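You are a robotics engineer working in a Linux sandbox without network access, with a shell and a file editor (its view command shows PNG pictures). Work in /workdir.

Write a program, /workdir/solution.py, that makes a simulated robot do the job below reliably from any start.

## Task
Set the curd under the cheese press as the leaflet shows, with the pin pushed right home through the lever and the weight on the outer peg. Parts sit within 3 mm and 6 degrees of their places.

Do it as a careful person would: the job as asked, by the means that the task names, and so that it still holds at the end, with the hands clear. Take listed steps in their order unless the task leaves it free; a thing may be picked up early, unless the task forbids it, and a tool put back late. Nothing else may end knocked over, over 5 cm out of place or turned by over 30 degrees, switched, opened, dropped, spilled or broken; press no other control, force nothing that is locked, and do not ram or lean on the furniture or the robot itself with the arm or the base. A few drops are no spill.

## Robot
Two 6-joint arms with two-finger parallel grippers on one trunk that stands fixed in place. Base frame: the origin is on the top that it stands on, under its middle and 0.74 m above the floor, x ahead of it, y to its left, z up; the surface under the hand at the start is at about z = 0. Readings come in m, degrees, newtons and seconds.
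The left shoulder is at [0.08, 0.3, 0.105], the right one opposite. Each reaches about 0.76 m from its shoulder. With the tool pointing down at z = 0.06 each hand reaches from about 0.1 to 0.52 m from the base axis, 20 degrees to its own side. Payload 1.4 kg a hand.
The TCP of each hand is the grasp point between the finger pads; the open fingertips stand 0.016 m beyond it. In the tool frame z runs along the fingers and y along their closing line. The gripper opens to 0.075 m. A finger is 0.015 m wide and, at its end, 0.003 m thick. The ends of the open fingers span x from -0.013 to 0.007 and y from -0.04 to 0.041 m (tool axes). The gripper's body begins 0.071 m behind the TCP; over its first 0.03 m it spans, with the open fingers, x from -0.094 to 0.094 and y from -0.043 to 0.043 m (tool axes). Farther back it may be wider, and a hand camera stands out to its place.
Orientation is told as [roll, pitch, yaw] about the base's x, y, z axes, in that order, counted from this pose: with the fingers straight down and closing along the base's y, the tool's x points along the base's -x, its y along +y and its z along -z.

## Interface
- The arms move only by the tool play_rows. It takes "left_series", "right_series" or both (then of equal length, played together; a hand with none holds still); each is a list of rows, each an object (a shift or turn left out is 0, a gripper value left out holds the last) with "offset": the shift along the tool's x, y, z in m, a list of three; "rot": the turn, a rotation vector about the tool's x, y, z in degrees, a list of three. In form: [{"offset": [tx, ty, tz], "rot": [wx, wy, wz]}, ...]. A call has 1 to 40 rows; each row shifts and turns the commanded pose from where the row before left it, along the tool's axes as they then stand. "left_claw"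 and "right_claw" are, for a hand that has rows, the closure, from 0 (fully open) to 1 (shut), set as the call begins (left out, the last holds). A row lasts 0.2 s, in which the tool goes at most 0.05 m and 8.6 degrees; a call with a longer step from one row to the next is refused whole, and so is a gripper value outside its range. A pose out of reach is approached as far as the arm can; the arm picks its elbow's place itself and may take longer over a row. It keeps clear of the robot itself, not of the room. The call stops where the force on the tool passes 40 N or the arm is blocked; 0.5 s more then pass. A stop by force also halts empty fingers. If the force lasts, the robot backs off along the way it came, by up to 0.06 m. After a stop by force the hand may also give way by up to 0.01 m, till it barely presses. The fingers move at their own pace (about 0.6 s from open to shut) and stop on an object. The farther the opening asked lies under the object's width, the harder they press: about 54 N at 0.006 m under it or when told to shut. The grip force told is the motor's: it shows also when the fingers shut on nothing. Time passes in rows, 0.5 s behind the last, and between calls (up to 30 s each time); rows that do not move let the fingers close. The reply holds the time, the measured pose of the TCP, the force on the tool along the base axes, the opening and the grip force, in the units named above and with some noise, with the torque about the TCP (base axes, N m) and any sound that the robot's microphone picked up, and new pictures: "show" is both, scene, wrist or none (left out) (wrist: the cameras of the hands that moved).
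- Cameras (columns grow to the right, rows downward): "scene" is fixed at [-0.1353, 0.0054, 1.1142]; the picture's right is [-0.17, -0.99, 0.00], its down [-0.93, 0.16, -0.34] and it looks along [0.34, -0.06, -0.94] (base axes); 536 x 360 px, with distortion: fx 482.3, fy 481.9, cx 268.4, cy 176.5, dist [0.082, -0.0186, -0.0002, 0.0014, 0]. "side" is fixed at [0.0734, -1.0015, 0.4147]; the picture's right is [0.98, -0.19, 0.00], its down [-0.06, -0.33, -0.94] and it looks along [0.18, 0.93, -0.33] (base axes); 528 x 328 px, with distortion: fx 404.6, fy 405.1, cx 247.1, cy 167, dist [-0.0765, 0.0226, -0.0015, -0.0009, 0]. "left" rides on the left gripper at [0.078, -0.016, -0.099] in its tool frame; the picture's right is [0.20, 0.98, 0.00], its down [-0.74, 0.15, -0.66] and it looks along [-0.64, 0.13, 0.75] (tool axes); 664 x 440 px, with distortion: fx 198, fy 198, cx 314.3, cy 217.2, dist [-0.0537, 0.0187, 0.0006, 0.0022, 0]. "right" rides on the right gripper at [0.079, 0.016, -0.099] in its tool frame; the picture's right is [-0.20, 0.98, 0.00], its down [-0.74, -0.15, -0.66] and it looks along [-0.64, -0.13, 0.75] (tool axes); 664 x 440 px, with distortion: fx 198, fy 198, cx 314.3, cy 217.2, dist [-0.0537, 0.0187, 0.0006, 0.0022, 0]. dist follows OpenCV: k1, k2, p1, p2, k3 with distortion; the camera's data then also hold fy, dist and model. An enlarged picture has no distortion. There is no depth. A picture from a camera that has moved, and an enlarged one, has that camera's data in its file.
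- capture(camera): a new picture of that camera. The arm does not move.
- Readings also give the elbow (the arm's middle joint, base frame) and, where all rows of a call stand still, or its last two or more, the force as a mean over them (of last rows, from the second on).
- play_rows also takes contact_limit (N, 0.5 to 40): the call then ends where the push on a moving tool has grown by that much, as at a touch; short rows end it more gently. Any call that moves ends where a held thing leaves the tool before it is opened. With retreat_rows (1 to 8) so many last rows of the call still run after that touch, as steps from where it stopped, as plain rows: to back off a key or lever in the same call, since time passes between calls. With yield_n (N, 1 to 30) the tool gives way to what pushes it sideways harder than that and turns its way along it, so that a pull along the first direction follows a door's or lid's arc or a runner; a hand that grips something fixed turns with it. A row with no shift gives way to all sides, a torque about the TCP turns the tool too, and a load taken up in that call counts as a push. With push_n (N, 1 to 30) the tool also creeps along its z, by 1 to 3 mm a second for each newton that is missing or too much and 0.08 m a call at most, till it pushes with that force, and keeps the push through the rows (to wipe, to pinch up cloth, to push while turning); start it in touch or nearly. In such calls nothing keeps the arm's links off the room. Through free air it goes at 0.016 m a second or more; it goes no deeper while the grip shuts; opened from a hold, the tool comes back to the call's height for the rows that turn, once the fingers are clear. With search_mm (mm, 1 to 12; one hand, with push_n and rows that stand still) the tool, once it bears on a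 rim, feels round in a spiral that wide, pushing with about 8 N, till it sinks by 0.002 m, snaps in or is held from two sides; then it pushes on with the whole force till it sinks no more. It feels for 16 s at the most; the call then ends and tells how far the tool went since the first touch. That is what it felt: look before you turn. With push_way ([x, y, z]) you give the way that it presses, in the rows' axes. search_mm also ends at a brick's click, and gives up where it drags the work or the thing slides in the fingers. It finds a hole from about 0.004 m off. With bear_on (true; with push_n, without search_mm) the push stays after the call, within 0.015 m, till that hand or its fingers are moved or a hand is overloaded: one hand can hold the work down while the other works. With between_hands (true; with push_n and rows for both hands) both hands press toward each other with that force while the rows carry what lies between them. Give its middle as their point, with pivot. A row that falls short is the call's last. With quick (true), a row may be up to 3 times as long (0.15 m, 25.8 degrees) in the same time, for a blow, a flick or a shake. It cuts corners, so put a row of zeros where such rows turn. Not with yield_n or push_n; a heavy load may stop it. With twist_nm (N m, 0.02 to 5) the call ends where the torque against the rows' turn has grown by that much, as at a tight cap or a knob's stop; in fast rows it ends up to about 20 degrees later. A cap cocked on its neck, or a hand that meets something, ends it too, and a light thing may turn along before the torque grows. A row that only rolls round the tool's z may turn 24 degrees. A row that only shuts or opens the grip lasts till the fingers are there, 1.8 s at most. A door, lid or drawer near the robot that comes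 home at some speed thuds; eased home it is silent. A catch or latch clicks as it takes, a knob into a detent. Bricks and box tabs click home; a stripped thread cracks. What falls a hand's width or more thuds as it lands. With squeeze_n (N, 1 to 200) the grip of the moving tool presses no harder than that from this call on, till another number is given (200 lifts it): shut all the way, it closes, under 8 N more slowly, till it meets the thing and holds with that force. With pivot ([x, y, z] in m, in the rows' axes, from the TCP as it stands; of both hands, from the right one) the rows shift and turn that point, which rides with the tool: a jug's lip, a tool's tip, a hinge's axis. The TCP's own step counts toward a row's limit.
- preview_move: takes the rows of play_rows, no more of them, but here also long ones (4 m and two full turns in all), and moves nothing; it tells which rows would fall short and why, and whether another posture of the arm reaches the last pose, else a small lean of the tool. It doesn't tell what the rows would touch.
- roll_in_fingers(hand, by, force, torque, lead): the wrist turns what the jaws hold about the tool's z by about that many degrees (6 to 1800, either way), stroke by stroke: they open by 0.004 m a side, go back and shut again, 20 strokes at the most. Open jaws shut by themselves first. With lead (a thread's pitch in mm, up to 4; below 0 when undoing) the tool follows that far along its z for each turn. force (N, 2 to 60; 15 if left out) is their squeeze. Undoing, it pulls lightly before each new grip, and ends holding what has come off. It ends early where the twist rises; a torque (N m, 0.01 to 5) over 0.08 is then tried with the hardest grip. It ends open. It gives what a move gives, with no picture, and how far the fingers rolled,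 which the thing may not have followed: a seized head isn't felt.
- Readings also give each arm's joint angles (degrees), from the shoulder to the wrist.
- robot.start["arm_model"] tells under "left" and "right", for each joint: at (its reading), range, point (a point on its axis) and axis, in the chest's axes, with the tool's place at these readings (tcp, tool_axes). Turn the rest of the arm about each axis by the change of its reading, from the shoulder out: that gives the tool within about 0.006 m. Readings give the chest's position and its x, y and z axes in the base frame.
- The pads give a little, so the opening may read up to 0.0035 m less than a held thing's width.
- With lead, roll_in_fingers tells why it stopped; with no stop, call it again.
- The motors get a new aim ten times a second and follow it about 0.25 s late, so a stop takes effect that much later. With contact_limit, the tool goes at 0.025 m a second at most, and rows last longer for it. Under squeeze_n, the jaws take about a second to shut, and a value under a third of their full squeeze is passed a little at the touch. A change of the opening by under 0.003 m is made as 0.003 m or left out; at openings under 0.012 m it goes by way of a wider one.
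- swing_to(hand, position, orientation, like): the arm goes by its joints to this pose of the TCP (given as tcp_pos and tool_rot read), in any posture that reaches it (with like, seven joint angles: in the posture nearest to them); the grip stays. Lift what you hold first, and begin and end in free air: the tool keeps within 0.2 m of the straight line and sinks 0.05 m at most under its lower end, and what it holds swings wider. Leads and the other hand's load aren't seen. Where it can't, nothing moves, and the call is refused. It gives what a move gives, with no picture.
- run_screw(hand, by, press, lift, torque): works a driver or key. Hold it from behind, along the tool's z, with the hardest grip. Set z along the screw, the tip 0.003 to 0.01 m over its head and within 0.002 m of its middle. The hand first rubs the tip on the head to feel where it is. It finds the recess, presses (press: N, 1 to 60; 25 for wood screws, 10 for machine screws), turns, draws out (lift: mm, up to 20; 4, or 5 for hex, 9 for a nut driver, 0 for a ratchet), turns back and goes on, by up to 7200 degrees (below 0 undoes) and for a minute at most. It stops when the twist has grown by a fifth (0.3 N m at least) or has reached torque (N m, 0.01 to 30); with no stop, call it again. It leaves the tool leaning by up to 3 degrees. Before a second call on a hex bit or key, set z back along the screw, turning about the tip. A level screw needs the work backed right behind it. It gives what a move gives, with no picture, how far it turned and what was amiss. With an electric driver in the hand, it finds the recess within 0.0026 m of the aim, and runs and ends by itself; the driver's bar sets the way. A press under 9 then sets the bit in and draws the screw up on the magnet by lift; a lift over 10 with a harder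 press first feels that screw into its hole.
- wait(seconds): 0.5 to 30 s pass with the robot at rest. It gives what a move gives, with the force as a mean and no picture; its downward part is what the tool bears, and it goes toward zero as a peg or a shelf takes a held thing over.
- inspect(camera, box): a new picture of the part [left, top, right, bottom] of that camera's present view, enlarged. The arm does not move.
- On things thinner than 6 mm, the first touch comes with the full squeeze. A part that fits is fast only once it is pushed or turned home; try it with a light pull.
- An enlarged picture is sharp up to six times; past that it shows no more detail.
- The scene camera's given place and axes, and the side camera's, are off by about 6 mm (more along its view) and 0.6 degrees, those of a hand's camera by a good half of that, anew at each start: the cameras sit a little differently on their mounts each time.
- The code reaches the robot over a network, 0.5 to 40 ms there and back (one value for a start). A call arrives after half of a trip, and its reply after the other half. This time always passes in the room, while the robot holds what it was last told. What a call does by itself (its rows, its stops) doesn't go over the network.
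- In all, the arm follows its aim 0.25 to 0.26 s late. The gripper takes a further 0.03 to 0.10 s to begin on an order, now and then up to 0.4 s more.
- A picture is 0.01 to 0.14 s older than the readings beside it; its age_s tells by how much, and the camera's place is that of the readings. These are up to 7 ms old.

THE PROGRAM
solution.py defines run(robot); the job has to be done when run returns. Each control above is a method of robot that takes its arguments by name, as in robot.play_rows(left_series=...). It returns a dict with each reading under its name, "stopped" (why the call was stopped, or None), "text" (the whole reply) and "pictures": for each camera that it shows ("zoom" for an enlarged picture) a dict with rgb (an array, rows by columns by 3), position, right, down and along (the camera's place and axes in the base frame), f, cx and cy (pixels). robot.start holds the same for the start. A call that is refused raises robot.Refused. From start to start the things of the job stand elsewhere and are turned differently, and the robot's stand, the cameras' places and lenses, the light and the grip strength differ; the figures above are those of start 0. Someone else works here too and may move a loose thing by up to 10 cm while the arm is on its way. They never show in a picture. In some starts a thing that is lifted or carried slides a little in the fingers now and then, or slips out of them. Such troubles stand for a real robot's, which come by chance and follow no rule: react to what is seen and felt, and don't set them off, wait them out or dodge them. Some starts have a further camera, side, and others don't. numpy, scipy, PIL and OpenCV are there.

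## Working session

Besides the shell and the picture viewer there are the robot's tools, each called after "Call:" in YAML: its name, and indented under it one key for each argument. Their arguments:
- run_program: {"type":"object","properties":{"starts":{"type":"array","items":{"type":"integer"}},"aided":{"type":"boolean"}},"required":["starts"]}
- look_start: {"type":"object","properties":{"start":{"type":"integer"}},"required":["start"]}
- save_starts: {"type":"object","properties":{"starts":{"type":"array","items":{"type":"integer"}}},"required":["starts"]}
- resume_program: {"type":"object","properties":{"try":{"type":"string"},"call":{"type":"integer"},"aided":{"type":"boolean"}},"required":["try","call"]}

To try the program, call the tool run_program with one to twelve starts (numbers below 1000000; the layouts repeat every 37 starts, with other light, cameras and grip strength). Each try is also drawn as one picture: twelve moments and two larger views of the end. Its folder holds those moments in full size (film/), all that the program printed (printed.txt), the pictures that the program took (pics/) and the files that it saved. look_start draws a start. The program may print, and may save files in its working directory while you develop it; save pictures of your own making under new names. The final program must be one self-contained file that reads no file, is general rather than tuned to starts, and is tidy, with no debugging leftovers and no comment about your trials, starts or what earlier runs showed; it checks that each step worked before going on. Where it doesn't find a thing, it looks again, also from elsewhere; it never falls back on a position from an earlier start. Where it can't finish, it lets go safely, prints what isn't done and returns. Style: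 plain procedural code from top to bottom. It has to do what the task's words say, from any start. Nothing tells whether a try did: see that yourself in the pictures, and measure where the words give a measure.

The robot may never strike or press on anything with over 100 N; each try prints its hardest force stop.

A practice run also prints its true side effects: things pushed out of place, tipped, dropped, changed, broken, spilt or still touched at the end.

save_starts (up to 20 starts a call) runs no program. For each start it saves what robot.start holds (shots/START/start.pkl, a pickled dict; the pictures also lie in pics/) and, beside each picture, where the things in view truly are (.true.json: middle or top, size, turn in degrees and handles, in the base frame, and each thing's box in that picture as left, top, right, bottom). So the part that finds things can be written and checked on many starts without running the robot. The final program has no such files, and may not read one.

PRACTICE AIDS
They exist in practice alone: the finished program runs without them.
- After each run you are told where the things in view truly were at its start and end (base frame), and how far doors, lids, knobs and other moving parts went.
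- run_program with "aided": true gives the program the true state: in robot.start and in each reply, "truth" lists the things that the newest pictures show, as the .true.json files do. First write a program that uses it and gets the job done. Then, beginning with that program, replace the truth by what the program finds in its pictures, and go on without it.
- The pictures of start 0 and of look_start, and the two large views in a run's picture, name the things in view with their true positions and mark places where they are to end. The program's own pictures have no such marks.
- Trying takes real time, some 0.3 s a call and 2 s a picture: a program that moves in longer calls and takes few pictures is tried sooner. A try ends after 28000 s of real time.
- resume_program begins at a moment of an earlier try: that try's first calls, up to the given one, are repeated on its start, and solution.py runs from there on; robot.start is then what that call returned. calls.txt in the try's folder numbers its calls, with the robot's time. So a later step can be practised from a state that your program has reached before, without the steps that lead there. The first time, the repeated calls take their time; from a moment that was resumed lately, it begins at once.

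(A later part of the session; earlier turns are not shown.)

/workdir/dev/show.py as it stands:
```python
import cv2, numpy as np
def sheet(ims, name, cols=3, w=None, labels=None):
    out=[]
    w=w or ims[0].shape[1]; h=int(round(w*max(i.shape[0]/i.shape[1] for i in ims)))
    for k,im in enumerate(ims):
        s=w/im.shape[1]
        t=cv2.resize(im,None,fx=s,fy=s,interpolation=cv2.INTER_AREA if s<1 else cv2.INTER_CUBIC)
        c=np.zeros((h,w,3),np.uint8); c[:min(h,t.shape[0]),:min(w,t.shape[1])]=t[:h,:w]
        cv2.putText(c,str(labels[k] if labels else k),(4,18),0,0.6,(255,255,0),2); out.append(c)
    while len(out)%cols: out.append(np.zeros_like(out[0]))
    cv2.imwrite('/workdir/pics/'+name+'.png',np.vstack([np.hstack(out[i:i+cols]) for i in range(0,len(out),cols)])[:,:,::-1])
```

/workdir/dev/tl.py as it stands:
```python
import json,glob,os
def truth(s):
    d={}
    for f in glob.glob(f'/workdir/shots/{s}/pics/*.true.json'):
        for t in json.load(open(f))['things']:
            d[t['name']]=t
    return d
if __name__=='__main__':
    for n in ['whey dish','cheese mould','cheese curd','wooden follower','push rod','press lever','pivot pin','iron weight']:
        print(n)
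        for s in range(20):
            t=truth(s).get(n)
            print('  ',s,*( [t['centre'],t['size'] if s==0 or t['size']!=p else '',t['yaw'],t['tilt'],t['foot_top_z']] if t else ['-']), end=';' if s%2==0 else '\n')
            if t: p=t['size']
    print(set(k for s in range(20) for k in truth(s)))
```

```bash
cd /workdir; cat src/j_steps.py
```

```text
# ---------------------------------------------------------------- the steps

MOST_ATTEMPTS = 14


def approach(cell, arm, name, spot):
    """Bring the open hand close over a part, looking at it on the way. Gives the tool pose for taking it."""
    set_fingers(cell, arm, min(arm["gap"], opening(PARTS[name]["holds"][1][0])))
    if name == "lever":
        for posture in viewpoints(cell, arm, name, cell["things"][name]):
            travel(cell, arm, posture)
            if look_again(cell, arm, name):
                break
    for looks in range(8):
        there = looks > 0 and look_again(cell, arm, name)
        route, arm["width"] = plan_take(cell, arm, name, spot, looks)
        close = route[0] @ shift(-0.035 * Z)
        if there and miss(tool_pose(arm), close) < 10 * MM:
            set_fingers(cell, arm, opening(arm["width"]))
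            settle(cell, arm, close, 0.8 * MM)
            return route[0]
        if there and miss(tool_pose(arm), route[-1]) < 20 * MM:
            set_fingers(cell, arm, opening(arm["width"]))
            settle(cell, arm, close, 2 * MM)
        else:
            travel(cell, arm, posture_for(arm, route[-1]))
            set_fingers(cell, arm, opening(arm["width"]))
    raise Trouble(f"the {name} is never where it is expected")


def roll_upright(cell, arm):
    """Roll the held lever upright while the table bears it. Gives the tool's pose for that."""
    frame = tool_pose(arm) @ arm["grip"]
    for share in np.linspace(0, 1, 7) if on_side(frame) else []:
        glide(cell, arm, shift(1.5 * MM * Z) @ stood_up(frame, share) @ inverse(arm["grip"]), contact_limit=20)
        say("roll", np.round(gap_between(tool_pose(arm) @ arm["grip"], stood_up(frame, share)) * UNITS, 1), arm["force"])  #dbg
    return stood_up(frame) @ inverse(arm["grip"])


def take(cell, arm, name, spot):
    make_way(cell, arm)
    checkpoint(cell, name)  #dbg
    tool = approach(cell, arm, name, spot)
    if feel_to(cell, arm, tool, 14, 0.005) < 4 * MM:
        set_fingers(cell, arm, 0, PARTS[name]["squeeze"])
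    say("closed", name, arm["gap"], np.round(gap_between(tool_pose(arm), tool) * UNITS, 1))  #dbg
    if not holding(arm):
        set_fingers(cell, arm, opening(arm["width"]))
        withdraw(cell, arm)
        raise Trouble(f"the fingers did not close on the {name} as they should")
    # The pads draw the part into their plane; within that plane it stays where it lay.
    off_plan = twist(untwist(inverse(tool_pose(arm) @ PADS) @ tool @ PADS) * (1, 0, 1, 0, 1, 0))
    arm.update(held=name, grip=PADS @ off_plan @ inverse(tool @ PADS) @ cell["things"].pop(name), load=PARTS[name]["mass"])
    cell["doubted"], cell["empty"][name] = None, []
    if by_peg(name, arm["width"]):
        tool = roll_upright(cell, arm)
    expect_free(cell, glide(cell, arm, shift(0.04 * Z) @ tool, 0.008))
    check_grip(cell, arm)


def check_grip(cell, arm):
    if not measure_grip(cell, arm):
        raise Trouble(f"the {arm['held']} is not in the fingers as it should be")


def least_turn(name, frame, grip, tool):
    """The tool pose that gives a part this pose, but for its spin, with the least turn from the given one."""
    tools = frame @ turn(2, np.arange(0, 0.1 if name == "lever" else 360, 0.25) * DEG) @ grip
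    return tools[(tools[:, :3, :3] * tool[:3, :3]).sum((1, 2)).argmax()]


def has_shifted(arm, grip):
    return miss(inverse(arm["grip"]), inverse(grip)) > 12 * MM


def let_go(cell, arm):
    cell["things"][arm["held"]] = tool_pose(arm) @ arm["grip"]
    set_fingers(cell, arm, opening(arm["width"]))
    arm.update(held=None, load=0)
    withdraw(cell, arm)


def carry_to_spot(cell, arm, wanted):
    """Bring the held part over the wanted spot if that can be, else over the best other one.

    Gives that spot, and the angle by which the table will have to swing the part in the fingers.
    """
    name, frame = arm["held"], tool_pose(arm) @ arm["grip"]
    options = [] if wanted is None else [(3, wanted)]
    for bonus, lies in ((0, steady_lies(name)), (-2, side_lies(name, frame))):
        options += [(bonus, spot) for spot in free_spots(cell, name, lies, frame[:3, 3])[:40]] if lies else []
    swings = span(30, 15) * DEG
    rated = [on_table_ratings(cell, arm, name, spot, *held_grips(arm, swings)) for _, spot in options]
    ratings, routes = [np.concatenate(column) for column in zip(*rated)]
    bonuses = np.concatenate([bonus - 2 * np.linalg.norm(spot[:3, 3] - frame[:3, 3]) - 12 * abs(swings) for bonus, spot in options])
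    best = best_agreed(cell, arm, ratings + bonuses[:, None], routes)
    if best is None:
        raise Trouble(f"there is no place to put the {name} down")
    travel(cell, arm, posture_for(arm, above_table(arm, arm["aim"], 0.035)))
    return options[best[0] // len(swings)][1], swings[best[0] % len(swings)]


def above_table(arm, tool, height):
    return shift((height - carry(tool @ arm["grip"], BODIES[arm["held"]]["skin"])[:, 2].min()) * Z) @ tool


def set_down(cell, arm, spot):
    for _ in range(3):
        grip = arm["grip"]
        spot, swing = carry_to_spot(cell, arm, spot)
        measure_grip(cell, arm)
        if not has_shifted(arm, grip):
            break
    tool = least_turn(arm["held"], spot, inverse(arm["grip"]) @ swung(swing), arm["aim"])
    settle(cell, arm, above_table(arm, tool, 0.012), 1.5 * MM)
    feel_to(cell, arm, shift(-0.5 * MM * Z) @ tool, 8)
    arm["grip"] = swung(-swing) @ arm["grip"]
    let_go(cell, arm)
    cell["relays"] += 1


def carry_to_seat(cell, arm, name):
    """Bring the held part before its seat, making sure on the way that it has not shifted in the fingers. Gives the way in."""
    for _ in range(4):
        ratings, routes = seat_ratings(cell, arm, name, *held_grips(arm))
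        grip, best = arm["grip"], best_agreed(cell, arm, ratings, routes)
        if best is None:
            break
        travel(cell, arm, posture_for(arm, routes[best][-2]))
        check_grip(cell, arm)
        if not has_shifted(arm, grip):
            hover = backed_out(name, seat_of(cell, name), PARTS[name]["entry"] + HOVER)[best[1]]
            expect_free(cell, glide(cell, arm, least_turn(name, hover, inverse(arm["grip"]), arm["aim"])))
            return best[1]
    raise Trouble(f"the {name} cannot be put in as it is held")


def slide_in(cell, arm, name, seat, way, aside):
    """Line the held part up with its seat and slide it in, watching it in the fingers. Tells if it got there; if not, it is drawn back."""
    entry, out, grip = PARTS[name]["entry"], way_out(name, seat), inverse(arm["grip"])
    sight = seat[:3, 3] + entry * out - (tool_pose(arm) @ camera_mount(arm))[:3, 3]
    seat = shift(aside * (seat[:3, 1] if name == "lever" else unit(sight - out * (sight @ out)))) @ seat
    # The lever comes down clear of the fork's back wall, and goes up to that wall at the bottom.
    clear = shift(4 * MM * seat[:3, 0] * (name == "lever")) @ seat
    stops = [(clear, entry - 11 * MM)] * (name in ("lever", "pin")) + [(seat, held_back(name, grip[None])[0])]

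    def tool_at(frame, stretch):
        return least_turn(name, backed_out(name, frame, stretch)[way], grip, arm["aim"])

    settle(cell, arm, tool_at(clear, entry + 4 * MM), 0.5 * MM)
    inside = False
    try:
        if name == "lever":  # should its nose bear on a cheek of the fork, a sweep to both sides lets it drop in
            for sweep in (0, 4, -4, 0):
                glide(cell, arm, tool_at(clear @ shift(sweep * MM * Y), entry - 5 * MM), 0.003)
        for frame, stretch in stops:
            if name == "lever" and frame is seat:
                feel_to(cell, arm, tool_at(clear, 3 * MM), 12)
                glide(cell, arm, tool_at(seat, 3 * MM), 0.002, contact_limit=12)
            feel_to(cell, arm, tool_at(frame, stretch), 20 if name == "pin" else 12)
            measure_grip(cell, arm)
            height, beside, tilt = seat_error(name, backed_out(name, seat, stretch)[way], tool_pose(arm) @ arm["grip"])
            say("inside", name, np.round([height * 1000, beside * 1000, tilt / DEG], 1))  #dbg
            inside = height < (9 * MM if name in ("curd", "pin") and frame is seat else 4.5 * MM) and beside < 8 * MM and tilt < 8 * DEG
            if not inside:
                break
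    finally:
        if not inside:
            glide(cell, arm, tool_at(clear, entry + HOVER), 0.008)
    return inside


def load_lever(cell, arm, seat):
    """With the weight on its peg, swing the lever into line with the press, and go down with it until it bears the weight."""
    for share in (-0.4, -0.3, 0, 0.5, 1):
        glide(cell, arm, least_turn("weight", seat @ twist(share * SAG), inverse(arm["grip"]), arm["aim"]), 0.002, contact_limit=12)
        say("load", np.round(untwist(inverse(seat) @ tool_pose(arm) @ arm["grip"]) * UNITS, 1), arm["force"])  #dbg


def centre_up(cell, arm, axis):
    """Use the play in the stack's joints to bring the held part over the middle of the press."""
    for _ in range(3):
        aside = (axis - middle_of(arm["held"], tool_pose(arm) @ arm["grip"])) * (1, 1, 0)
        say("centre", np.round(aside * 1000, 1), arm["force"])  #dbg
        if np.linalg.norm(aside) < 0.7 * MM:
            break
        glide(cell, arm, shift(unit(aside) * min(np.linalg.norm(aside), 2 * MM)) @ tool_pose(arm), 0.001, contact_limit=8)
    say("centred", np.round((axis - middle_of(arm["held"], tool_pose(arm) @ arm["grip"])) * 1000, 1)[:2], arm["force"])  #dbg


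def put_in(cell, arm, name):
    """Carry the held part to its seat, line it up by sight, slide it in and let go."""
    way, grip = carry_to_seat(cell, arm, name), arm["grip"]
    for aside in (0, 0, 2.5, -2.5, 0, 5, -5):
        offset, doubt = press_offset(cell, arm)
        seat = sight_host(cell, arm, PARTS[name]["host"], offset, doubt) @ PARTS[name]["seat"]
        check_grip(cell, arm)
        if has_shifted(arm, grip):
            way, grip = carry_to_seat(cell, arm, name), arm["grip"]
        elif slide_in(cell, arm, name, seat, way, aside * MM):
            if name == "weight":
                load_lever(cell, arm, offset @ seat_of(cell, name))
            elif name not in ("lever", "pin"):
                centre_up(cell, arm, (offset @ cell["things"]["press"])[:3, 3])
            return let_go(cell, arm)
    cell["upset"] = True
    raise Trouble(f"the {name} does not go in")


def push_pin(cell, arm, force):
    """Push the pin's head up to the post with the shut fingertips."""
    seat = seat_of(cell, "pin")
    out, tools = way_out("pin", seat), seat @ SPINS["pin"] @ PUSHES[:, None]
    back = seat_error("pin", seat, cell["things"]["pin"])[0] + 0.02
    routes = np.stack([shift(out * step) @ tools for step in (-0.005, back / 2, back)], 2)
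    ratings = rate_routes(cell, arm, "pin", routes, tools[..., 2, 2] < 0.3, np.zeros(len(tools))) - 3 * miss(tools, tool_pose(arm))
    set_fingers(cell, arm, 0)
    best = best_agreed(cell, arm, ratings, routes)
    if best is None:
        raise Trouble("the pin's head is out of reach")
    travel(cell, arm, posture_for(arm, routes[best][-1]))
    tool = press_offset(cell, arm)[0] @ tools[best]
    settle(cell, arm, shift(out * (back - 0.008)) @ tool, MM)
    glide(cell, arm, shift(-0.018 * out) @ tool, 0.002, contact_limit=force)
    say("push", np.round(gap_between(tool_pose(arm), tool) * UNITS, 1), arm["force"])  #dbg
    glide(cell, arm, shift(out * 0.03) @ tool, 0.008)
    cell["things"]["pin"] = seat


def is_seated(cell, arm, name):
    """Look whether a part sits in its place."""
    sight_placed(cell, arm, name)
    if name not in cell["things"]:
        return False
    height, beside, tilt = seat_error(name, seat_of(cell, name), cell["things"][name])
    say("seated", name, np.round([height * 1000, beside * 1000, tilt / DEG], 1))  #dbg
    highest = height + tilt * (0 if name in ("curd", "pin") else min(BODIES[name]["size"], 0.05))
    return height > -8 * MM and highest < (1.4 if name == "pin" else 3.5) * MM and beside < 4 * MM and tilt < 8 * DEG


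def review(cell, arm):
    """Look at the topmost fitted part, from a second side if need be; while it is amiss, take it off the list."""
    while cell["fitted"]:
        name = cell["fitted"][-1]
        seat = seat_of(cell, name)
        for posture in viewpoints(cell, arm, name, seat):
            travel(cell, arm, posture)
            if is_seated(cell, arm, name):
                if name == "lever":  # the fork and the rod hold it more closely than one view can tell
                    cell["things"][name] = seat
                return
        cell["doubted"] = cell["fitted"].pop()
        cell["lost at"] = seat[:3, 3] * (1, 1, 0)


def pin_in_hole(cell):
    height, beside, tilt = seat_error("pin", seat_of(cell, "pin"), cell["things"]["pin"])
    return height < 0.04 and beside < 6 * MM and tilt < 12 * DEG


def clear_for_lever(cell):
    """Move the pin or the weight aside if the fitted lever would be in the way of taking it. Tells if one was moved."""
    later = dict(cell, things=dict(cell["things"], lever=seat_of(cell, "lever")),
                 walls=cell["walls"] + placed(BODIES["lever"]["solids"], cell["things"]["lever"]))
    for name in ("pin", "weight"):
        if name in cell["things"] and cell["relays"] < 3:
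            arm, spot = choose_move(cell, name, later)
            if spot is not None:
                take(cell, arm, name, spot)
                set_down(cell, arm, spot)
                return True
    return False


def next_part(cell):
    return next((name for name in PARTS if name not in cell["fitted"]), None)


def next_step(cell):
    """Bring the next part to its seat, or a part to where it can be better taken from."""
    name = next_part(cell)
    say("=====", name)  #dbg
    if name not in cell["things"]:
        survey(cell)
    if name not in cell["things"]:
        look_around(cell, name)
    if name == "lever" and clear_for_lever(cell):
        return
    if name == "pin" and pin_in_hole(cell):
        arm = min(ready_arms(cell), key=parked)
        push_pin(cell, arm, 35)
    else:
        arm, spot = choose_move(cell, name, cell)
        if arm is None:
            cell["lost at"] = cell["things"].pop(name)[:3, 3] * (1, 1, 0)
            look_around(cell, name)
            raise Trouble(f"the {name} cannot be taken as it lies")
        take(cell, arm, name, spot)
        if spot is not None:
            return set_down(cell, arm, spot)
        put_in(cell, arm, name)
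        if name == "pin":
            push_pin(cell, arm, 20)
    cell["fitted"].append(name)
    cell["upset"] = True
    review(cell, arm)
    cell["upset"] = False
    if name not in cell["fitted"]:
        raise Trouble(f"the {name} does not sit right")
    cell["relays"] = 0


def recover(cell):
    """After a trouble: empty the hands, and check the press if it may have been disturbed or a lost part may be in its seat."""
    for arm in cell["arms"].values():
        name = arm["held"]
        if name:
            set_fingers(cell, arm, 0, PARTS[name]["squeeze"])
        if name and holding(arm):
            set_down(cell, arm, None)
        elif name:
            arm.update(held=None, load=0)
            cell.update({"upset": True, "lost at": tool_pose(arm)[:3, 3] * (1, 1, 0)})
            if name == next_part(cell) and miss(tool_pose(arm) @ arm["grip"] @ SPINS[name], seat_of(cell, name)).min() < 0.15:
                cell["doubted"] = name
    if cell["doubted"] and cell["doubted"] == next_part(cell) and cell["doubted"] not in cell["things"]:
        cell["fitted"].append(cell["doubted"])
        cell["upset"] = True
    if cell["upset"] and ready_arms(cell):
        arm = min(ready_arms(cell), key=parked)
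        make_way(cell, arm)
        review(cell, arm)
    cell["upset"] = False


def set_up(robot):
    arms = {hand: dict(hand=hand, errors=USUAL_ERRORS, calibrated=False, sightings=[], tones=[], held=None, load=0, aim=None, shunned=[])
            for hand in HANDS}
    cell = {"robot": robot, "arms": arms, "scene": camera_pose(robot.start["pictures"]["scene"]), "dice": np.random.default_rng(0),
            "things": {}, "walls": [], "fitted": [], "empty": {}, "lost at": 0.3 * X, "doubted": None, "relays": 0, "upset": False}
    note_readings(cell, robot.start)
    for arm in arms.values():
        play_joints(cell, arm, [lift_toward_ready(arm["q"], 1), READY])
    return cell


def get_bearings(cell):
    """Find the things and calibrate the arms, as far as that is not yet done."""
    if "press" not in cell["things"]:
        survey(cell)
    for arm in reversed(cell["arms"].values()):
        if not arm["sightings"]:
            make_way(cell, arm)
            calibrate(cell, arm)


def note_trouble(cell, trouble):
    """Tell of a trouble, and make the poses that led to it less attractive."""
    say("TROUBLE", trouble, "" if isinstance(trouble, Trouble) else __import__("traceback").format_exc())  #dbg
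    print("Trouble:", trouble)
    for arm in cell["arms"].values():
        if arm["aim"] is not None:
            arm["shunned"].append((arm["aim"], 25 * MM, 0.7))
        arm["aim"] = None


def finish(cell):
    """Let go of whatever is still held, as low as it goes, and take the hands clear."""
    for arm in cell["arms"].values():
        try:
            if arm["held"]:
                feel_to(cell, arm, shift(-tool_pose(arm)[2, 3] * Z) @ tool_pose(arm), 14)
                let_go(cell, arm)
            park(cell, arm)
        except (Trouble, ValueError, cell["robot"].Refused) as trouble:
            note_trouble(cell, trouble)


def run(robot):
    cell = set_up(robot) if not RESUME else resume(robot)
    cell["robot"] = Counted(robot) if not RESUME else cell["robot"]  #dbg
    attempts = [0] * (len(PARTS) + 1)
    while attempts[len(cell["fitted"])] < MOST_ATTEMPTS + 3:
        attempts[len(cell["fitted"])] += 1
        try:
            recover(cell)
            if next_part(cell) is None or max(attempts) > MOST_ATTEMPTS:
                break
            get_bearings(cell)
            next_step(cell)
        except (Trouble, ValueError, robot.Refused) as trouble:
            note_trouble(cell, trouble)
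    finish(cell)
    say("END", cell["fitted"])  #dbg
    missing = [name for name in PARTS if name not in cell["fitted"]]
    print("Not done: " + ", ".join(missing) if missing else "The curd is under the press.")
```

Call:
resume_program:
  try: "042_start66"
  call: 436

```text
start 66: the program ran to its end; ended at 1175 s after 38 calls; force stops 0; side effects: none; picture: runs/043_start66/film.png
truly, at the start (base frame, m): whey dish middle [0.376, 0.011, 0.011], turned -79.0 degrees; cheese mould middle [0.138, 0.129, 0.035], turned 136.0 degrees; cheese curd middle [0.38, 0.188, 0.024], turned -33.0 degrees; wooden follower middle [0.173, -0.333, 0.018], turned -25.0 degrees; push rod middle [0.145, -0.542, 0.022], turned 128.0 degrees; press lever middle [0.555, -0.353, 0.015], turned -17.0 degrees; pivot pin middle [0.31, -0.417, 0.01], turned 170.0 degrees; iron weight middle [0.33, -0.563, 0.023], turned -95.0 degrees; lever rest middle [0.442, -0.366, 0.007], turned -94.0 degrees; pin rest middle [0.34, -0.439, 0.014], turned -110.0 degrees; curd slate middle [0.275, 0.145, 0.004], turned -90.0 degrees; rod rest middle [0.255, -0.515, 0.01], turned -90.0 degrees; leaflet middle [0.634, -0.035, 0.133], turned -93.0 degrees; ripening cheese middle [0.65, -0.565, 0.034], turned -90.0 degrees; ripening cheese middle [0.65, -0.64, 0.034], turned -90.0 degrees; ripening slats middle [0.65, -0.64, 0.007], turned -90.0 degrees
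truly, at the end (base frame, m): whey dish middle [0.3, -0.184, 0.031], turned -141.0 degrees; cheese mould middle [0.3, -0.184, 0.059], turned 150.0 degrees; wooden follower middle [0.299, -0.184, 0.09], turned -161.0 degrees; push rod middle [0.3, -0.184, 0.116], turned -132.0 degrees; press lever middle [0.497, 0.289, 0.014], turned -87.0 degrees; pivot pin middle [0.303, 0.048, 0.01], turned -70.0 degrees; iron weight middle [0.33, -0.563, 0.023], turned -95.0 degrees; curd slate middle [0.275, 0.145, 0.004], turned -90.0 degrees; leaflet middle [0.634, -0.035, 0.133], turned -93.0 degrees
```

```bash
cd /workdir; cat src/h_hand.py
```

```text
# ---------------------------------------------------------------- the hands' cameras

CLEAR_RAY = unit(np.array([0, -0.4, 1]))


def ready_arms(cell):
    return [arm for arm in cell["arms"].values() if arm["calibrated"]]


def hand_view(cell, arm, points):
    """A picture from a hand's camera, enlarged so that it just shows the points."""
    lens, at = cell["robot"].start["pictures"][arm["hand"]], tool_pose(arm) @ camera_mount(arm)
    local = carry(inverse(at), points)
    flat = (local[:, :2] / np.maximum(local[:, 2:], 0.02)).clip(-1.8, 1.8)
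    matrix = np.array([[lens["f"], 0, lens["cx"]], [0, lens["f"], lens["cy"]], [0, 0, 1]])
    size = np.array(lens["rgb"].shape[1::-1])
    pixel = cv2.projectPoints(np.pad(flat, ((0, 0), (0, 1)), constant_values=1), 0 * X, 0 * X, matrix, np.array(lens["dist"]))[0]
    pixel = pixel[:, 0].clip(0, size)
    half = size / 2 * np.clip(((np.ptp(pixel, axis=0) + 16) / size).max(), 1 / 6, 1)
    middle = ((pixel.min(0) + pixel.max(0)) / 2).clip(half, size - half)
    box = np.r_[middle - half, middle + half].round().astype(int).tolist()
    picture = cell["robot"].inspect(camera=arm["hand"], box=box)["pictures"]["zoom"]
    hiders = TRUNK + list(COLUMNS.values()) + placed(gripper_solids(max(arm["gap"], 0)), tool_pose(arm))
    view = make_view(picture, at, hiders)
    if not arm["calibrated"]:
        arm["tones"].append(table_colour(view, thing_solids(cell)))
    return toned(view, np.median(arm["tones"], axis=0))


def surroundings(name, frame, margin):
    """Points that take in a thing with a margin round it."""
    return (carry(frame, BODIES[name]["skin"])[:, None] + margin * np.vstack([np.eye(3), -np.eye(3)])).reshape(-1, 3)


def visible_others(cell, arm, name):
    held = placed(BODIES[arm["held"]]["solids"], tool_pose(arm) @ arm["grip"]) if arm["held"] not in (None, name) else []
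    return thing_solids(cell, [name]) + held


def camera_spread(view, frame, along, about):
    """Covariance of a thing's apparent pose, from that of the camera."""
    return spread_at(frame, view["at"], spread(along, about))


def sight_press(cell, arm, view, roughly):
    """Where the press appears to be in a hand's view, what the view tells of that, and the share of its edges found."""
    shape, press, others = BODIES["press"], cell["things"]["press"], visible_others(cell, arm, "press")
    if not roughly:
        prior = press, camera_spread(view, press, 1.2 * MM, 0.3 * DEG)
        return fit_pose(shape, press, view, others, prior, (4, 2.5, 1.5, 1, 1))
    turns = np.pad(grid(span(8, 0.7), span(8, 0.7), span(7.5, 1.5)) * DEG, ((0, 0), (3, 0)))
    frames = view["at"] @ twist(turns) @ inverse(view["at"]) @ press
    frame = frames[scan(view, shape, press, frames, [], 3 * MM).argmax()]
    prior = frame, camera_spread(view, frame, 15 * MM, 3 * DEG)
    return fit_pose(shape, frame, view, [], prior, (10, 7, 5, 3, 2, 1.5, 1, 1))


def fit_errors(arm, press):
    """The arm's errors that best explain all its sightings of the press."""
    q, seen, weights = [np.array(column) for column in zip(*arm["sightings"])]

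    def misfits(scaled):
        trial = dict(arm, errors=USUAL_ERRORS + scaled * ERROR_SPREAD, load=0)
        gaps = gap_between(press, true_frames(trial, q)[-1] @ camera_mount(trial) @ seen)
        return np.r_[(weights @ gaps[..., None]).ravel(), scaled]

    best = least_squares(misfits, (arm["errors"] - USUAL_ERRORS) / ERROR_SPREAD, loss="soft_l1", f_scale=2, max_nfev=15)
    arm["errors"] = USUAL_ERRORS + best.x * ERROR_SPREAD
    say("  misfit", np.round(np.linalg.norm(best.fun[:-24].reshape(-1, 6), axis=1), 1))  #dbg


def lookouts(cell, arm, point, near, far):
    """Free postures in which the hand's camera has the point in clear view."""
    toward = np.arctan2(*(point - SHOULDER[arm["hand"]])[1::-1])
    q = cell["dice"].uniform([-55, -25, 35, 105, -45, -85], [55, 70, 145, 180, 45, 85], (30000, 6)) * DEG + (toward, 0, 0, 0, 0, 0)
    q[:, 3] -= q[:, 1] + q[:, 2]
    q = q[joint_room(arm, q) > 8 * DEG]
    cameras = true_frames(arm, q)[-1] @ camera_mount(arm)
    local = carry(inverse(cameras), [point])[:, 0]
    distance = np.linalg.norm(local, axis=1)
    good = (unit(local) @ CLEAR_RAY > 0.95) & (distance > near) & (distance < far) & (cameras[:, 2, 3] - point[2] > 0.5 * distance)
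    q = q[good][:300]
    return q[clearance(arm, q, obstacles(cell, arm)) > (0.03 if arm["calibrated"] else 0.055)]


def viewpoints(cell, arm, name, frame):
    """Two postures, unlike each other, from which the hand's camera sees a part well."""
    middle, near = middle_of(name, frame), 0.12 + 0.6 * BODIES[name]["size"]
    options = lookouts(cell, arm, middle, near, near + 0.12)[:60]
    eyes = (true_frames(arm, options)[-1] @ camera_mount(arm))[:, :3, 3]
    shown = np.array([in_sight(eye, carry(frame, BODIES[name]["skin"]), thing_solids(cell, [name])).mean() for eye in eyes])
    end_on = (unit(eyes - middle) @ frame[:3, :3]) ** 2 @ ((0.9, 0, 0.4) if name == "lever" else (0, 0, 0.7))
    worth = shown * (1 - end_on) / (1 + 0.5 * joint_distance(options, arm["q"]))
    for _ in range(min(2, len(options))):
        best = worth.argmax()
        yield options[best]
        worth *= np.where(np.linalg.norm(eyes - eyes[best], axis=1) < 0.08, 0.3, 1)


def calibrate(cell, arm):
    """Look at the press from postures as unlike each other as can be, and fit the arm's errors to what is seen."""
    press = cell["things"]["press"]
    middle = press[:3, 3] + 0.05 * Z
    options = lookouts(cell, arm, middle, 0.2, max(0.36, 0.75 * np.linalg.norm(middle - SHOULDER[arm["hand"]])))
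    visited = [np.r_[np.median(options[:, 0]), READY[1:]]]
    for _ in range(14):
        unlike = np.linalg.norm((options[:, None] - visited) * (1.3, 1, 1, 1.3, 1.3, 0.8), axis=2).min(1)
        goal = options[unlike.argmin() if len(visited) == 1 else unlike.argmax()]
        visited.append(goal)
        travel(cell, arm, goal)
        view = hand_view(cell, arm, surroundings("press", press, 0.04 if len(arm["sightings"]) < 3 else 0.015))
        frame, told, share = sight_press(cell, arm, view, True)
        say("calibrate", arm["hand"], np.degrees(arm["q"]).round(), np.round(gap_between(press, frame) * UNITS, 1), round(share, 2))  #dbg
        snap("cal", view, {"press": frame}, q=arm["q"])  #dbg
        if share > 0.5:
            doubt = np.linalg.inv(told + np.eye(6)) + camera_spread(view, frame, 0.3 * MM, 0.08 * DEG)
            arm["sightings"].append((arm["q"], inverse(view["at"]) @ frame, np.linalg.inv(np.linalg.cholesky(doubt))))
            fit_errors(arm, press)
        if len(arm["sightings"]) == 9:
            break
    if len(arm["sightings"]) < 4:
        raise Trouble(f"the {arm['hand']} hand's camera does not make out the press")
    arm["calibrated"] = True
    say("errors", np.round(arm["errors"] * np.r_[[1 / DEG] * 12, UNITS, UNITS], 2))  #dbg


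def within_reach(places):
    return places[np.min([np.linalg.norm(places - SHOULDER[hand][:2], axis=1) for hand in HANDS], axis=0) < 0.66]


def search_near(cell, arm, name, point, radius):
    """Search the hand's view for a part round about a point. Gives the best find's merit and pose."""
    others = visible_others(cell, arm, name)
    view = hand_view(cell, arm, point + grid([-radius, 0, radius], [-radius, 0, radius], [0, 0.04]))
    places = within_reach(work_places(cell, PLACE_STEP))
    worth, frame = search_any_way(view, name, places[np.linalg.norm(places - point[:2], axis=1) < 1.15 * radius], others)
    say("search near", name, round(worth, 2))  #dbg
    snap("wide_" + name, view, {name: frame})  #dbg
    return worth, frame


def look_again(cell, arm, name):
    """Update a loose part's pose with the hand's camera, looking round about if it has been moved. Tells if it was still there."""
    frame = cell["things"][name]
    middle = middle_of(name, frame)
    view = hand_view(cell, arm, surroundings(name, frame, 0.02))
    worth, found, _ = refit(view, name, frame, visible_others(cell, arm, name))
    say("look", name, round(worth, 2), np.round(gap_between(frame, found) * UNITS, 1), np.round(carry(found, [BODIES[name]["middle"]])[0] * 1000, 1))  #dbg
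    snap("look_" + name, view, {name: found})  #dbg
    rival, elsewhere = search_near(cell, arm, name, middle * (1, 1, 0), 0.1 + BODIES[name]["size"]) if worth < SURE else (0, None)
    close_by = rival > FOUND and np.linalg.norm(middle_of(name, elsewhere) - middle) < 0.03
    if worth < FOUND and not close_by:
        cell["empty"].setdefault(name, []).append((frame @ BODIES[name]["solids"][0]["at"])[:3, 3])
        if rival < credible(cell, name):
            del cell["things"][name]
            cell["lost at"] = middle * (1, 1, 0)
            raise Trouble(f"the {name} is not where it was")
    there = worth >= FOUND and (rival < worth + 0.05 or (rival < SURE and not close_by))
    cell["things"][name] = tidy_pose(name, found if there else elsewhere)
    return there


def look_around(cell, name):
    """Search for a part with the hands' cameras, beginning where the scene camera does not see the table."""
    places = np.pad(within_reach(work_places(cell, 0.02)), ((0, 0), (0, 1)), constant_values=0.015)
    hiders = robot_solids(cell) + thing_solids(cell)
    view = make_view(cell["robot"].start["pictures"]["scene"], cell["scene"], [])
    wanted = np.where(in_sight(cell["scene"][:3, 3], places, hiders) & in_picture(view, pixels(view, places)), 1.0, 5.0)
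    wanted *= np.min([distance_to(solid, places) for solid in hiders], axis=0) > 0
    wanted *= 1 + 20 * np.exp(-(np.linalg.norm(places - cell["lost at"], axis=1) / 0.15) ** 2)
    near = np.linalg.norm(places[::3, None] - places, axis=2) < 0.15
    found = 0, None
    for _ in range(20):
        best = (near @ wanted).argmax()
        point = places[3 * best] * (1, 1, 0)
        arm = min(ready_arms(cell), key=lambda arm: abs(np.linalg.norm(point - SHOULDER[arm["hand"]]) - 0.33))
        make_way(cell, arm)
        options = lookouts(cell, arm, point, 0.22, 0.38)
        wanted[near[best]] *= 0.3
        if len(options):
            travel(cell, arm, options[0])
            found = max(found, search_near(cell, arm, name, point, 0.17), key=lambda find: find[0])
            if found[0] > credible(cell, name):
                break
            wanted[near[best] & in_sight((tool_pose(arm) @ camera_mount(arm))[:3, 3], places, thing_solids(cell) + TRUNK)] *= 0.1
    if found[0] < FOUND:
        raise Trouble(f"the {name} is nowhere to be seen")
    cell["things"][name] = tidy_pose(name, found[1])


def fit_held(view, shape, start, pads, others, doubt):
    """Fit a held part, which can slide and swing about the pads. Gives how well it fits, and its pose."""
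    frame, _, share = fit_pose(shape, start, view, others, (start, spread_at(start, pads, doubt)), (3, 2, 1.5, 1, 0.7, 0.5))
    colours, shown = colour_match(view, shape, frame, others)
    return share * min(1, 0.5 + colours) * min(1, 0.4 + 1.5 * shown), frame


def measure_grip(cell, arm):
    """Find how the held part sits in the fingers, where it may have slid or swung. Tells if it was made out."""
    name, tool = arm["held"], tool_pose(arm)
    if not holding(arm):
        raise Trouble(f"the {name} is no longer held as it should be")
    shape, guess, others = BODIES[name], tool @ arm["grip"], thing_solids(cell)
    if name == "curd":
        shape = squeezed_curd(arm["grip"][1, :3], arm["gap"] / arm["width"])
    pads = tool @ PADS
    doubt = spread(np.array([3, 1.5, 3]) * MM, np.array([3 if arm["width"] < 10 * MM else 1, 4, 1]) * DEG, tool[:3, :3])
    view = hand_view(cell, arm, surroundings(name, guess, 0.01))
    worth, frame = fit_held(view, shape, guess, pads, others, doubt)
    snap("grip_" + name, view, dict(cell["things"], **{name: frame}), tool=tool, gap=arm["gap"], guess=guess, width=arm["width"], name=name)  #dbg
    first = worth  #dbg
    for slide, swings, lead in ((0.01, [0], 0.05), (0.03, span(80, 20), 0.15)):
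        if worth > 0.75:
            break
        if slide > 0.01:
            view = hand_view(cell, arm, surroundings(name, guess, slide))
            worth = fit_held(view, shape, frame, pads, others, doubt / 25)[0]
        slips = grid(span(slide, 0.002), [0], span(slide, 0.002), [0], span(11 * DEG, 1.5 * MM / shape["size"]), [0])
        rivals = []
        for swing in swings:
            seed = pads @ turn(1, swing * DEG) @ inverse(pads) @ guess
            frames = pads @ twist(slips) @ inverse(pads) @ seed
            scores = scan(view, shape, seed, frames, others, 1.2 * MM) - np.linalg.norm(slips * (3, 0, 3, 0, 0.2, 0), axis=1)
            rivals.append(fit_held(view, shape, frames[scores.argmax()], pads, others, doubt))
        rival = max(rivals, key=lambda fit: fit[0])
        if rival[0] > worth + lead:
            worth, frame = rival
        snap("gripw_" + name, view, dict(cell["things"], **{name: rival[1]}), tool=tool, gap=arm["gap"], guess=guess, width=arm["width"], name=name) if slide > 0.01 else 0  #dbg
    say("grip", name, round(first, 2), round(worth, 2), np.round(untwist(inverse(pads) @ frame @ inverse(guess) @ pads) * UNITS, 1), arm["gap"])  #dbg
    if worth > 0.35:
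        arm["grip"] = inverse(tool) @ frame
    return worth > 0.35


def press_offset(cell, arm):
    """How the press appears displaced to this arm as it now stands, and the covariance of that."""
    press = cell["things"]["press"]
    view = hand_view(cell, arm, surroundings("press", press, 0.005))
    seen, told, _ = sight_press(cell, arm, view, False)
    say("press", round(_, 2), np.round(gap_between(press, seen) * UNITS, 1))  #dbg
    snap("press", view, {"press": seen}, q=arm["q"])  #dbg
    doubt = np.linalg.inv(told + np.linalg.inv(camera_spread(view, press, 1.2 * MM, 0.3 * DEG)))
    return seen @ inverse(press), doubt + camera_spread(view, press, 0.2 * MM, 0.05 * DEG)


def view_on_press(cell, arm, name, offset):
    """A close view of a thing on the press, its expected pose in that view, and what may hide it."""
    frame = offset @ cell["things"][name]
    view = hand_view(cell, arm, surroundings(name, frame, 0.012))
    others = placed(thing_solids(cell, [name]), offset) + visible_others(dict(cell, things={}), arm, name)
    return view, frame, others


def sight_host(cell, arm, name, offset, doubt):
    """Where a thing that is to take the next part appears to this arm, given how the press appears to it."""
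    if name == "press":
        return offset @ cell["things"][name]
    view, frame, others = view_on_press(cell, arm, name, offset)
    along, about = ((0.6, 0.6, 0.5), (0.4, 0.25, 1.5)) if name == "lever" else ((0.7, 0.7, 0.3), 0.3)
    doubt = spread_at(frame, cell["things"]["press"], doubt) + spread(np.array(along) * MM, np.array(about) * DEG, frame[:3, :3])
    shape, reaches = BODIES[name], (3, 2, 1.5, 1, 0.7)
    found, _, share = fit_pose(shape, frame, view, others, (frame, doubt), (6, 5, 4) * (name == "lever") + reaches)
    if name == "lever":  # it may have swung in the fork
        frames = frame @ twist(np.pad(grid(span(2, 0.25), span(4, 0.25)) * DEG, ((0, 0), (4, 0))))
        start = frames[scan(view, shape, frame, frames, others, 1.5 * MM).argmax()]
        rival, _, rival_share = fit_pose(shape, start, view, others, (start, doubt), reaches)
        say("  swung", round(share, 2), round(rival_share, 2), np.round(gap_between(frame, rival) * UNITS, 1))  #dbg
        if rival_share > share + 0.1:
            found, share = rival, rival_share
    say("host", name, round(share, 2), np.round(gap_between(frame, found) * UNITS, 1))  #dbg
    snap("host_" + name, view, {name: found})  #dbg
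    if share < 0.3:
        cell["upset"] = True
        raise Trouble(f"the {name} is no longer in its place")
    # The play in the stack's joints is used to keep it over the middle of the press.
    inward = ((offset @ cell["things"]["press"])[:3, 3] - found[:3, 3]) * (1, 1, 0) * (name != "lever")
    return shift(unit(inward) * min(np.linalg.norm(inward), 0.7 * MM)) @ found


def fit_in_mould(view, seat, others):
    """Fit the curd within the little play that the mould leaves it. Gives its pose and the share of its edges found."""
    shape, frames = BODIES["curd"], shift(grid(span(2 * MM, MM), span(2 * MM, MM), [0])) @ seat
    starts = frames[np.argsort(-scan(view, shape, seat, frames, others, 0.5 * MM))[:3]]
    fits = [fit_pose(shape, start, view, others, (start, spread(MM, DEG)), (2, 1.5, 1, 0.7)) for start in starts]
    return max(fits, key=lambda fit: fit[2])[::2]


def sight_placed(cell, arm, name):
    """Update the pose of a part that should be in its seat, or forget it if it does not show there."""
    offset, _ = press_offset(cell, arm)
    cell["things"][name] = seat_of(cell, name)
    view, frame, others = view_on_press(cell, arm, name, offset)
    if name == "curd":
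        found, share = fit_in_mould(view, frame, others)
        shows = share > 0.5
    else:
        _, found, share = refit(view, name, frame, others)
        shows = share > 0.4 and colour_match(view, BODIES[name], found, others)[0] > 0.25
    say("placed", name, shows, np.round(share, 2), np.round(untwist(inverse(frame) @ found) * UNITS, 1))  #dbg
    snap("on_" + name, view, dict(cell["things"], **{name: found}), name=name, guess=frame)  #dbg
    cell["things"][name] = inverse(offset) @ found
    if not shows:
        del cell["things"][name]
```

```bash
cd /workdir; cat runs/043_start66/log.txt | tail -40; ls runs/043_start66; cat runs/043_start66/printed.txt; cat dev/t_rand.py; cat dev/load.py; cat dev/build.sh
```

```text
checkpoint 436 lever
look lever 0.66 [-1.8 -2.9 -2.4 -0.5  0.7  0.7] [184.7  80.7  12.1]
[v001_look_lever]
plan left 1.95 164 [-66.   3. 125.  33.   3.  14.] vetoes 0
look lever 0.64 [ 1.8 -1.7 -1.8  2.9 -1.3  0.5] [185.4  78.7  15.5]
[v002_look_lever]
plan left 1.77 164 [-67.   5. 122.  36.  -0.  13.] vetoes 0
settle [-1.2  -1.4  -0.08 -0.06 -0.2   0.08] 1
look lever 0.6 [ 0.1  0.3  0.3 -0.2 -1.1 -0.1] [185.5  79.   15.3]
[v003_look_lever]
plan left 1.72 164 [-68.   5. 123.  35.  -1.  13.] vetoes 0
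settle [-0.3   0.68 -0.35  0.11  0.16 -0.03] 4
feel [ 0.4 -1.5 -0.8 -0.1 -0.2 -0. ] [-0.5  0.   3.6]
closed lever 0.0213 [-1.3 -1.1 -1.2 -0.2  0.2  0.2]
[v004_grip_lever]
grip lever 0.79 0.79 [ 0.3  0.1  1.9 -0.2 -0.9 -0.1] 0.0213
plan left 1.66 2 [  5.  44.  65.  73. -17. -84.] vetoes 0
[v005_grip_lever]
grip lever 0.85 0.85 [-0.2  0.2  1.  -0.2 -0.7  0.4] 0.0213
settle [ 1.14 -0.13  0.41 -0.09 -0.39 -0.14] 1
feel [-0.2 -0.8 -1.  -0.1 -0.  -0.2] [-5.9 -1.2 -1.8]
search near lever 0.64
[v006_wide_lever]
look lever 0.76 [-0.4  0.2  0.4  0.3  0.   0.3] [499.9 292.1  13.4]
[v007_look_lever]
search near lever 0.72
[v008_wide_lever]
look lever 0.83 [ 1.   1.8 -1.  -0.8 -0.4 -0.6] [498.3 291.6  13.2]
[v009_look_lever]
[498. 292.  13.] [ 70.  -1. -88.]
checkpoint 474 toward
calls.txt
cp436_lever.pkl
cp474_toward.pkl
film
film.png
log.txt
pics
printed.txt
solution.py
v001_look_lever.pkl
v002_look_lever.pkl
v003_look_lever.pkl
v004_grip_lever.pkl
v005_grip_lever.pkl
v006_wide_lever.pkl
v007_look_lever.pkl
v008_wide_lever.pkl
v009_look_lever.pkl
from load import *
import copy
T=pickle.load(open('things.pkl','rb')); C=pickle.load(open('cell.pkl','rb'))
LOG=[]
def say(*a):
    if a[0]=='choose': LOG.append(a)
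import load; load.say=say
def make(seed,rolls=(0,70,-70)):
    r=np.random.default_rng(seed); k=list(T)[r.integers(len(T))]
    cell=copy.deepcopy(C); th={n:f.copy() for n,f in T[k].items()}
    ring=r.choice([-.335,-.285,-.185,-.085,-.035,.015,.065,.165,.315]); dy=ring-th['press'][1,3]
    th={n:shift(dy*Y)@f for n,f in th.items()}
    for a in cell['arms'].values(): a.update(shunned=[],q=LEANING_BACK[-1],gap=.03,errors=USUAL_ERRORS+r.normal(0,1,24)*ERROR_SPREAD*np.r_[np.ones(18),np.zeros(6)])
    cell.update(things=th,walls=placed(WALLS,shift(th['press'][:3,3])),relays=0,dice=np.random.default_rng(0),fitted=[])
    for n in list(PARTS)[:5]: th[n]=seat_of(cell,n)
    for n in ('pin','weight'):
        if n in th and min(distance_to(s,th[n][:3,3]) for s in BASES)<.03: th.pop(n)
    th.pop('lever',None)
    while True:
        roll=r.choice(rolls); yaw=r.choice([-90,-90,90,0])+r.normal(0,20)
        f=turn(2,yaw*DEG)@lying('lever',turn(0,roll*DEG))[0]
        m=np.array([r.uniform(.38,.57),ring+r.uniform(-.43,-.1),0]); f=shift((m-middle_of('lever',f))*(1,1,0))@f
        sk=carry(f,BODIES['lever']['skin'])
        if min(distance_to(s,sk).min() for s in thing_solids(cell))>.004: break
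    th['lever']=f
    return cell,(k,float(ring),round(th['press'][0,3],2),int(roll),round(yaw),m[:2].round(3).tolist())
def chain(cell,n):
    out=[]; cell['relays']=0
    for k in range(5):
        arm,spot=choose_move(cell,n,cell); l=LOG[-1]
        out.append(f"{l[4][0]}:{l[3]}" + ('' if spot is not None or arm is None else f" direct {l[2].max()}"))
        if spot is None: break
        cell['things'][n]=spot; cell['relays']+=1
    return out
if __name__=='__main__':
  for seed in range(int(sys.argv[1]),int(sys.argv[2])):
    cell,info=make(seed); t0=time.time()
    print(seed,*info,chain(cell,'lever'),'%.0fs'%(time.time()-t0),flush=True)
import glob, pickle, sys, time
for _f in sorted(glob.glob('/workdir/src/[a-y]_*.py')): exec(compile(open(_f).read(), _f, 'exec'))
say=print
from show import sheet
from tl import truth
np.set_printoptions(precision=2,suppress=True,linewidth=170)
def draw(v, shape, frame, others=[], scale=1, img=None, col=(0,255,0)):
    im = cv2.resize(v['rgb'], None, fx=scale, fy=scale, interpolation=cv2.INTER_CUBIC) if img is None else img
    _, u, n, w = outline(v, shape, frame, others)
    for a, b, s in zip(u, n, w):
        p = (a + 0.5) * scale - 0.5; t = np.array([b[1], -b[0]]) * 1.5
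        cv2.line(im, tuple(np.round((p - t) * 8).astype(int)), tuple(np.round((p + t) * 8).astype(int)), col if s==1 else (0, 200, 255), 1, cv2.LINE_AA, 3)
    return im
def mask(v, solids, img=None):
    H,W=v['rgb'].shape[:2]; u=grid(np.arange(H),np.arange(W))[:,::-1]; r=rays_through(v,u); e=v['at'][:3,3]
    d=np.array([ray_depth(s,e,r) for s in solids]); m=np.where(np.isfinite(d.min(0)),d.argmin(0)+1,0).reshape(H,W)
    im=(v['rgb'] if img is None else img).copy(); b=(m!=np.roll(m,1,0))|(m!=np.roll(m,1,1)); im[b]=(0,255,0); return im
def start(s): return pickle.load(open(f'/workdir/shots/{s}/start.pkl','rb'))
def snapv(f):
    d=pickle.load(open(f,'rb'))
    v=make_view(dict(rgb=d['rgb'],f=d['f'],cx=d['centre'][0],cy=d['centre'][1]),d['at'],d['hiders'])
    if 'ref' in d:
        t=d['tone']; g=t[0]-(t[1]-t[2])/3; v=toned(v,d['ref']-np.array([g+t[1],g,g-t[2]]))
    return d,v
def rundir(s,k=-1): return sorted(glob.glob(f'/workdir/runs/*_start{s}'))[k]
def snapim(f,scale=1):
    d,v=snapv(f); img=cv2.resize(v['rgb'],None,fx=scale,fy=scale,interpolation=cv2.INTER_CUBIC)
    for n,T in d['things'].items():
        if T is not None and n==d.get('name',n): draw(v,BODIES[n],T,thing_solids(d,[n]),scale=scale,img=img)
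    return img
#!/bin/bash
# build.sh [extra dev file ...]
cd /workdir; cat src/[a-y]_*.py "$@" > solution.py
```

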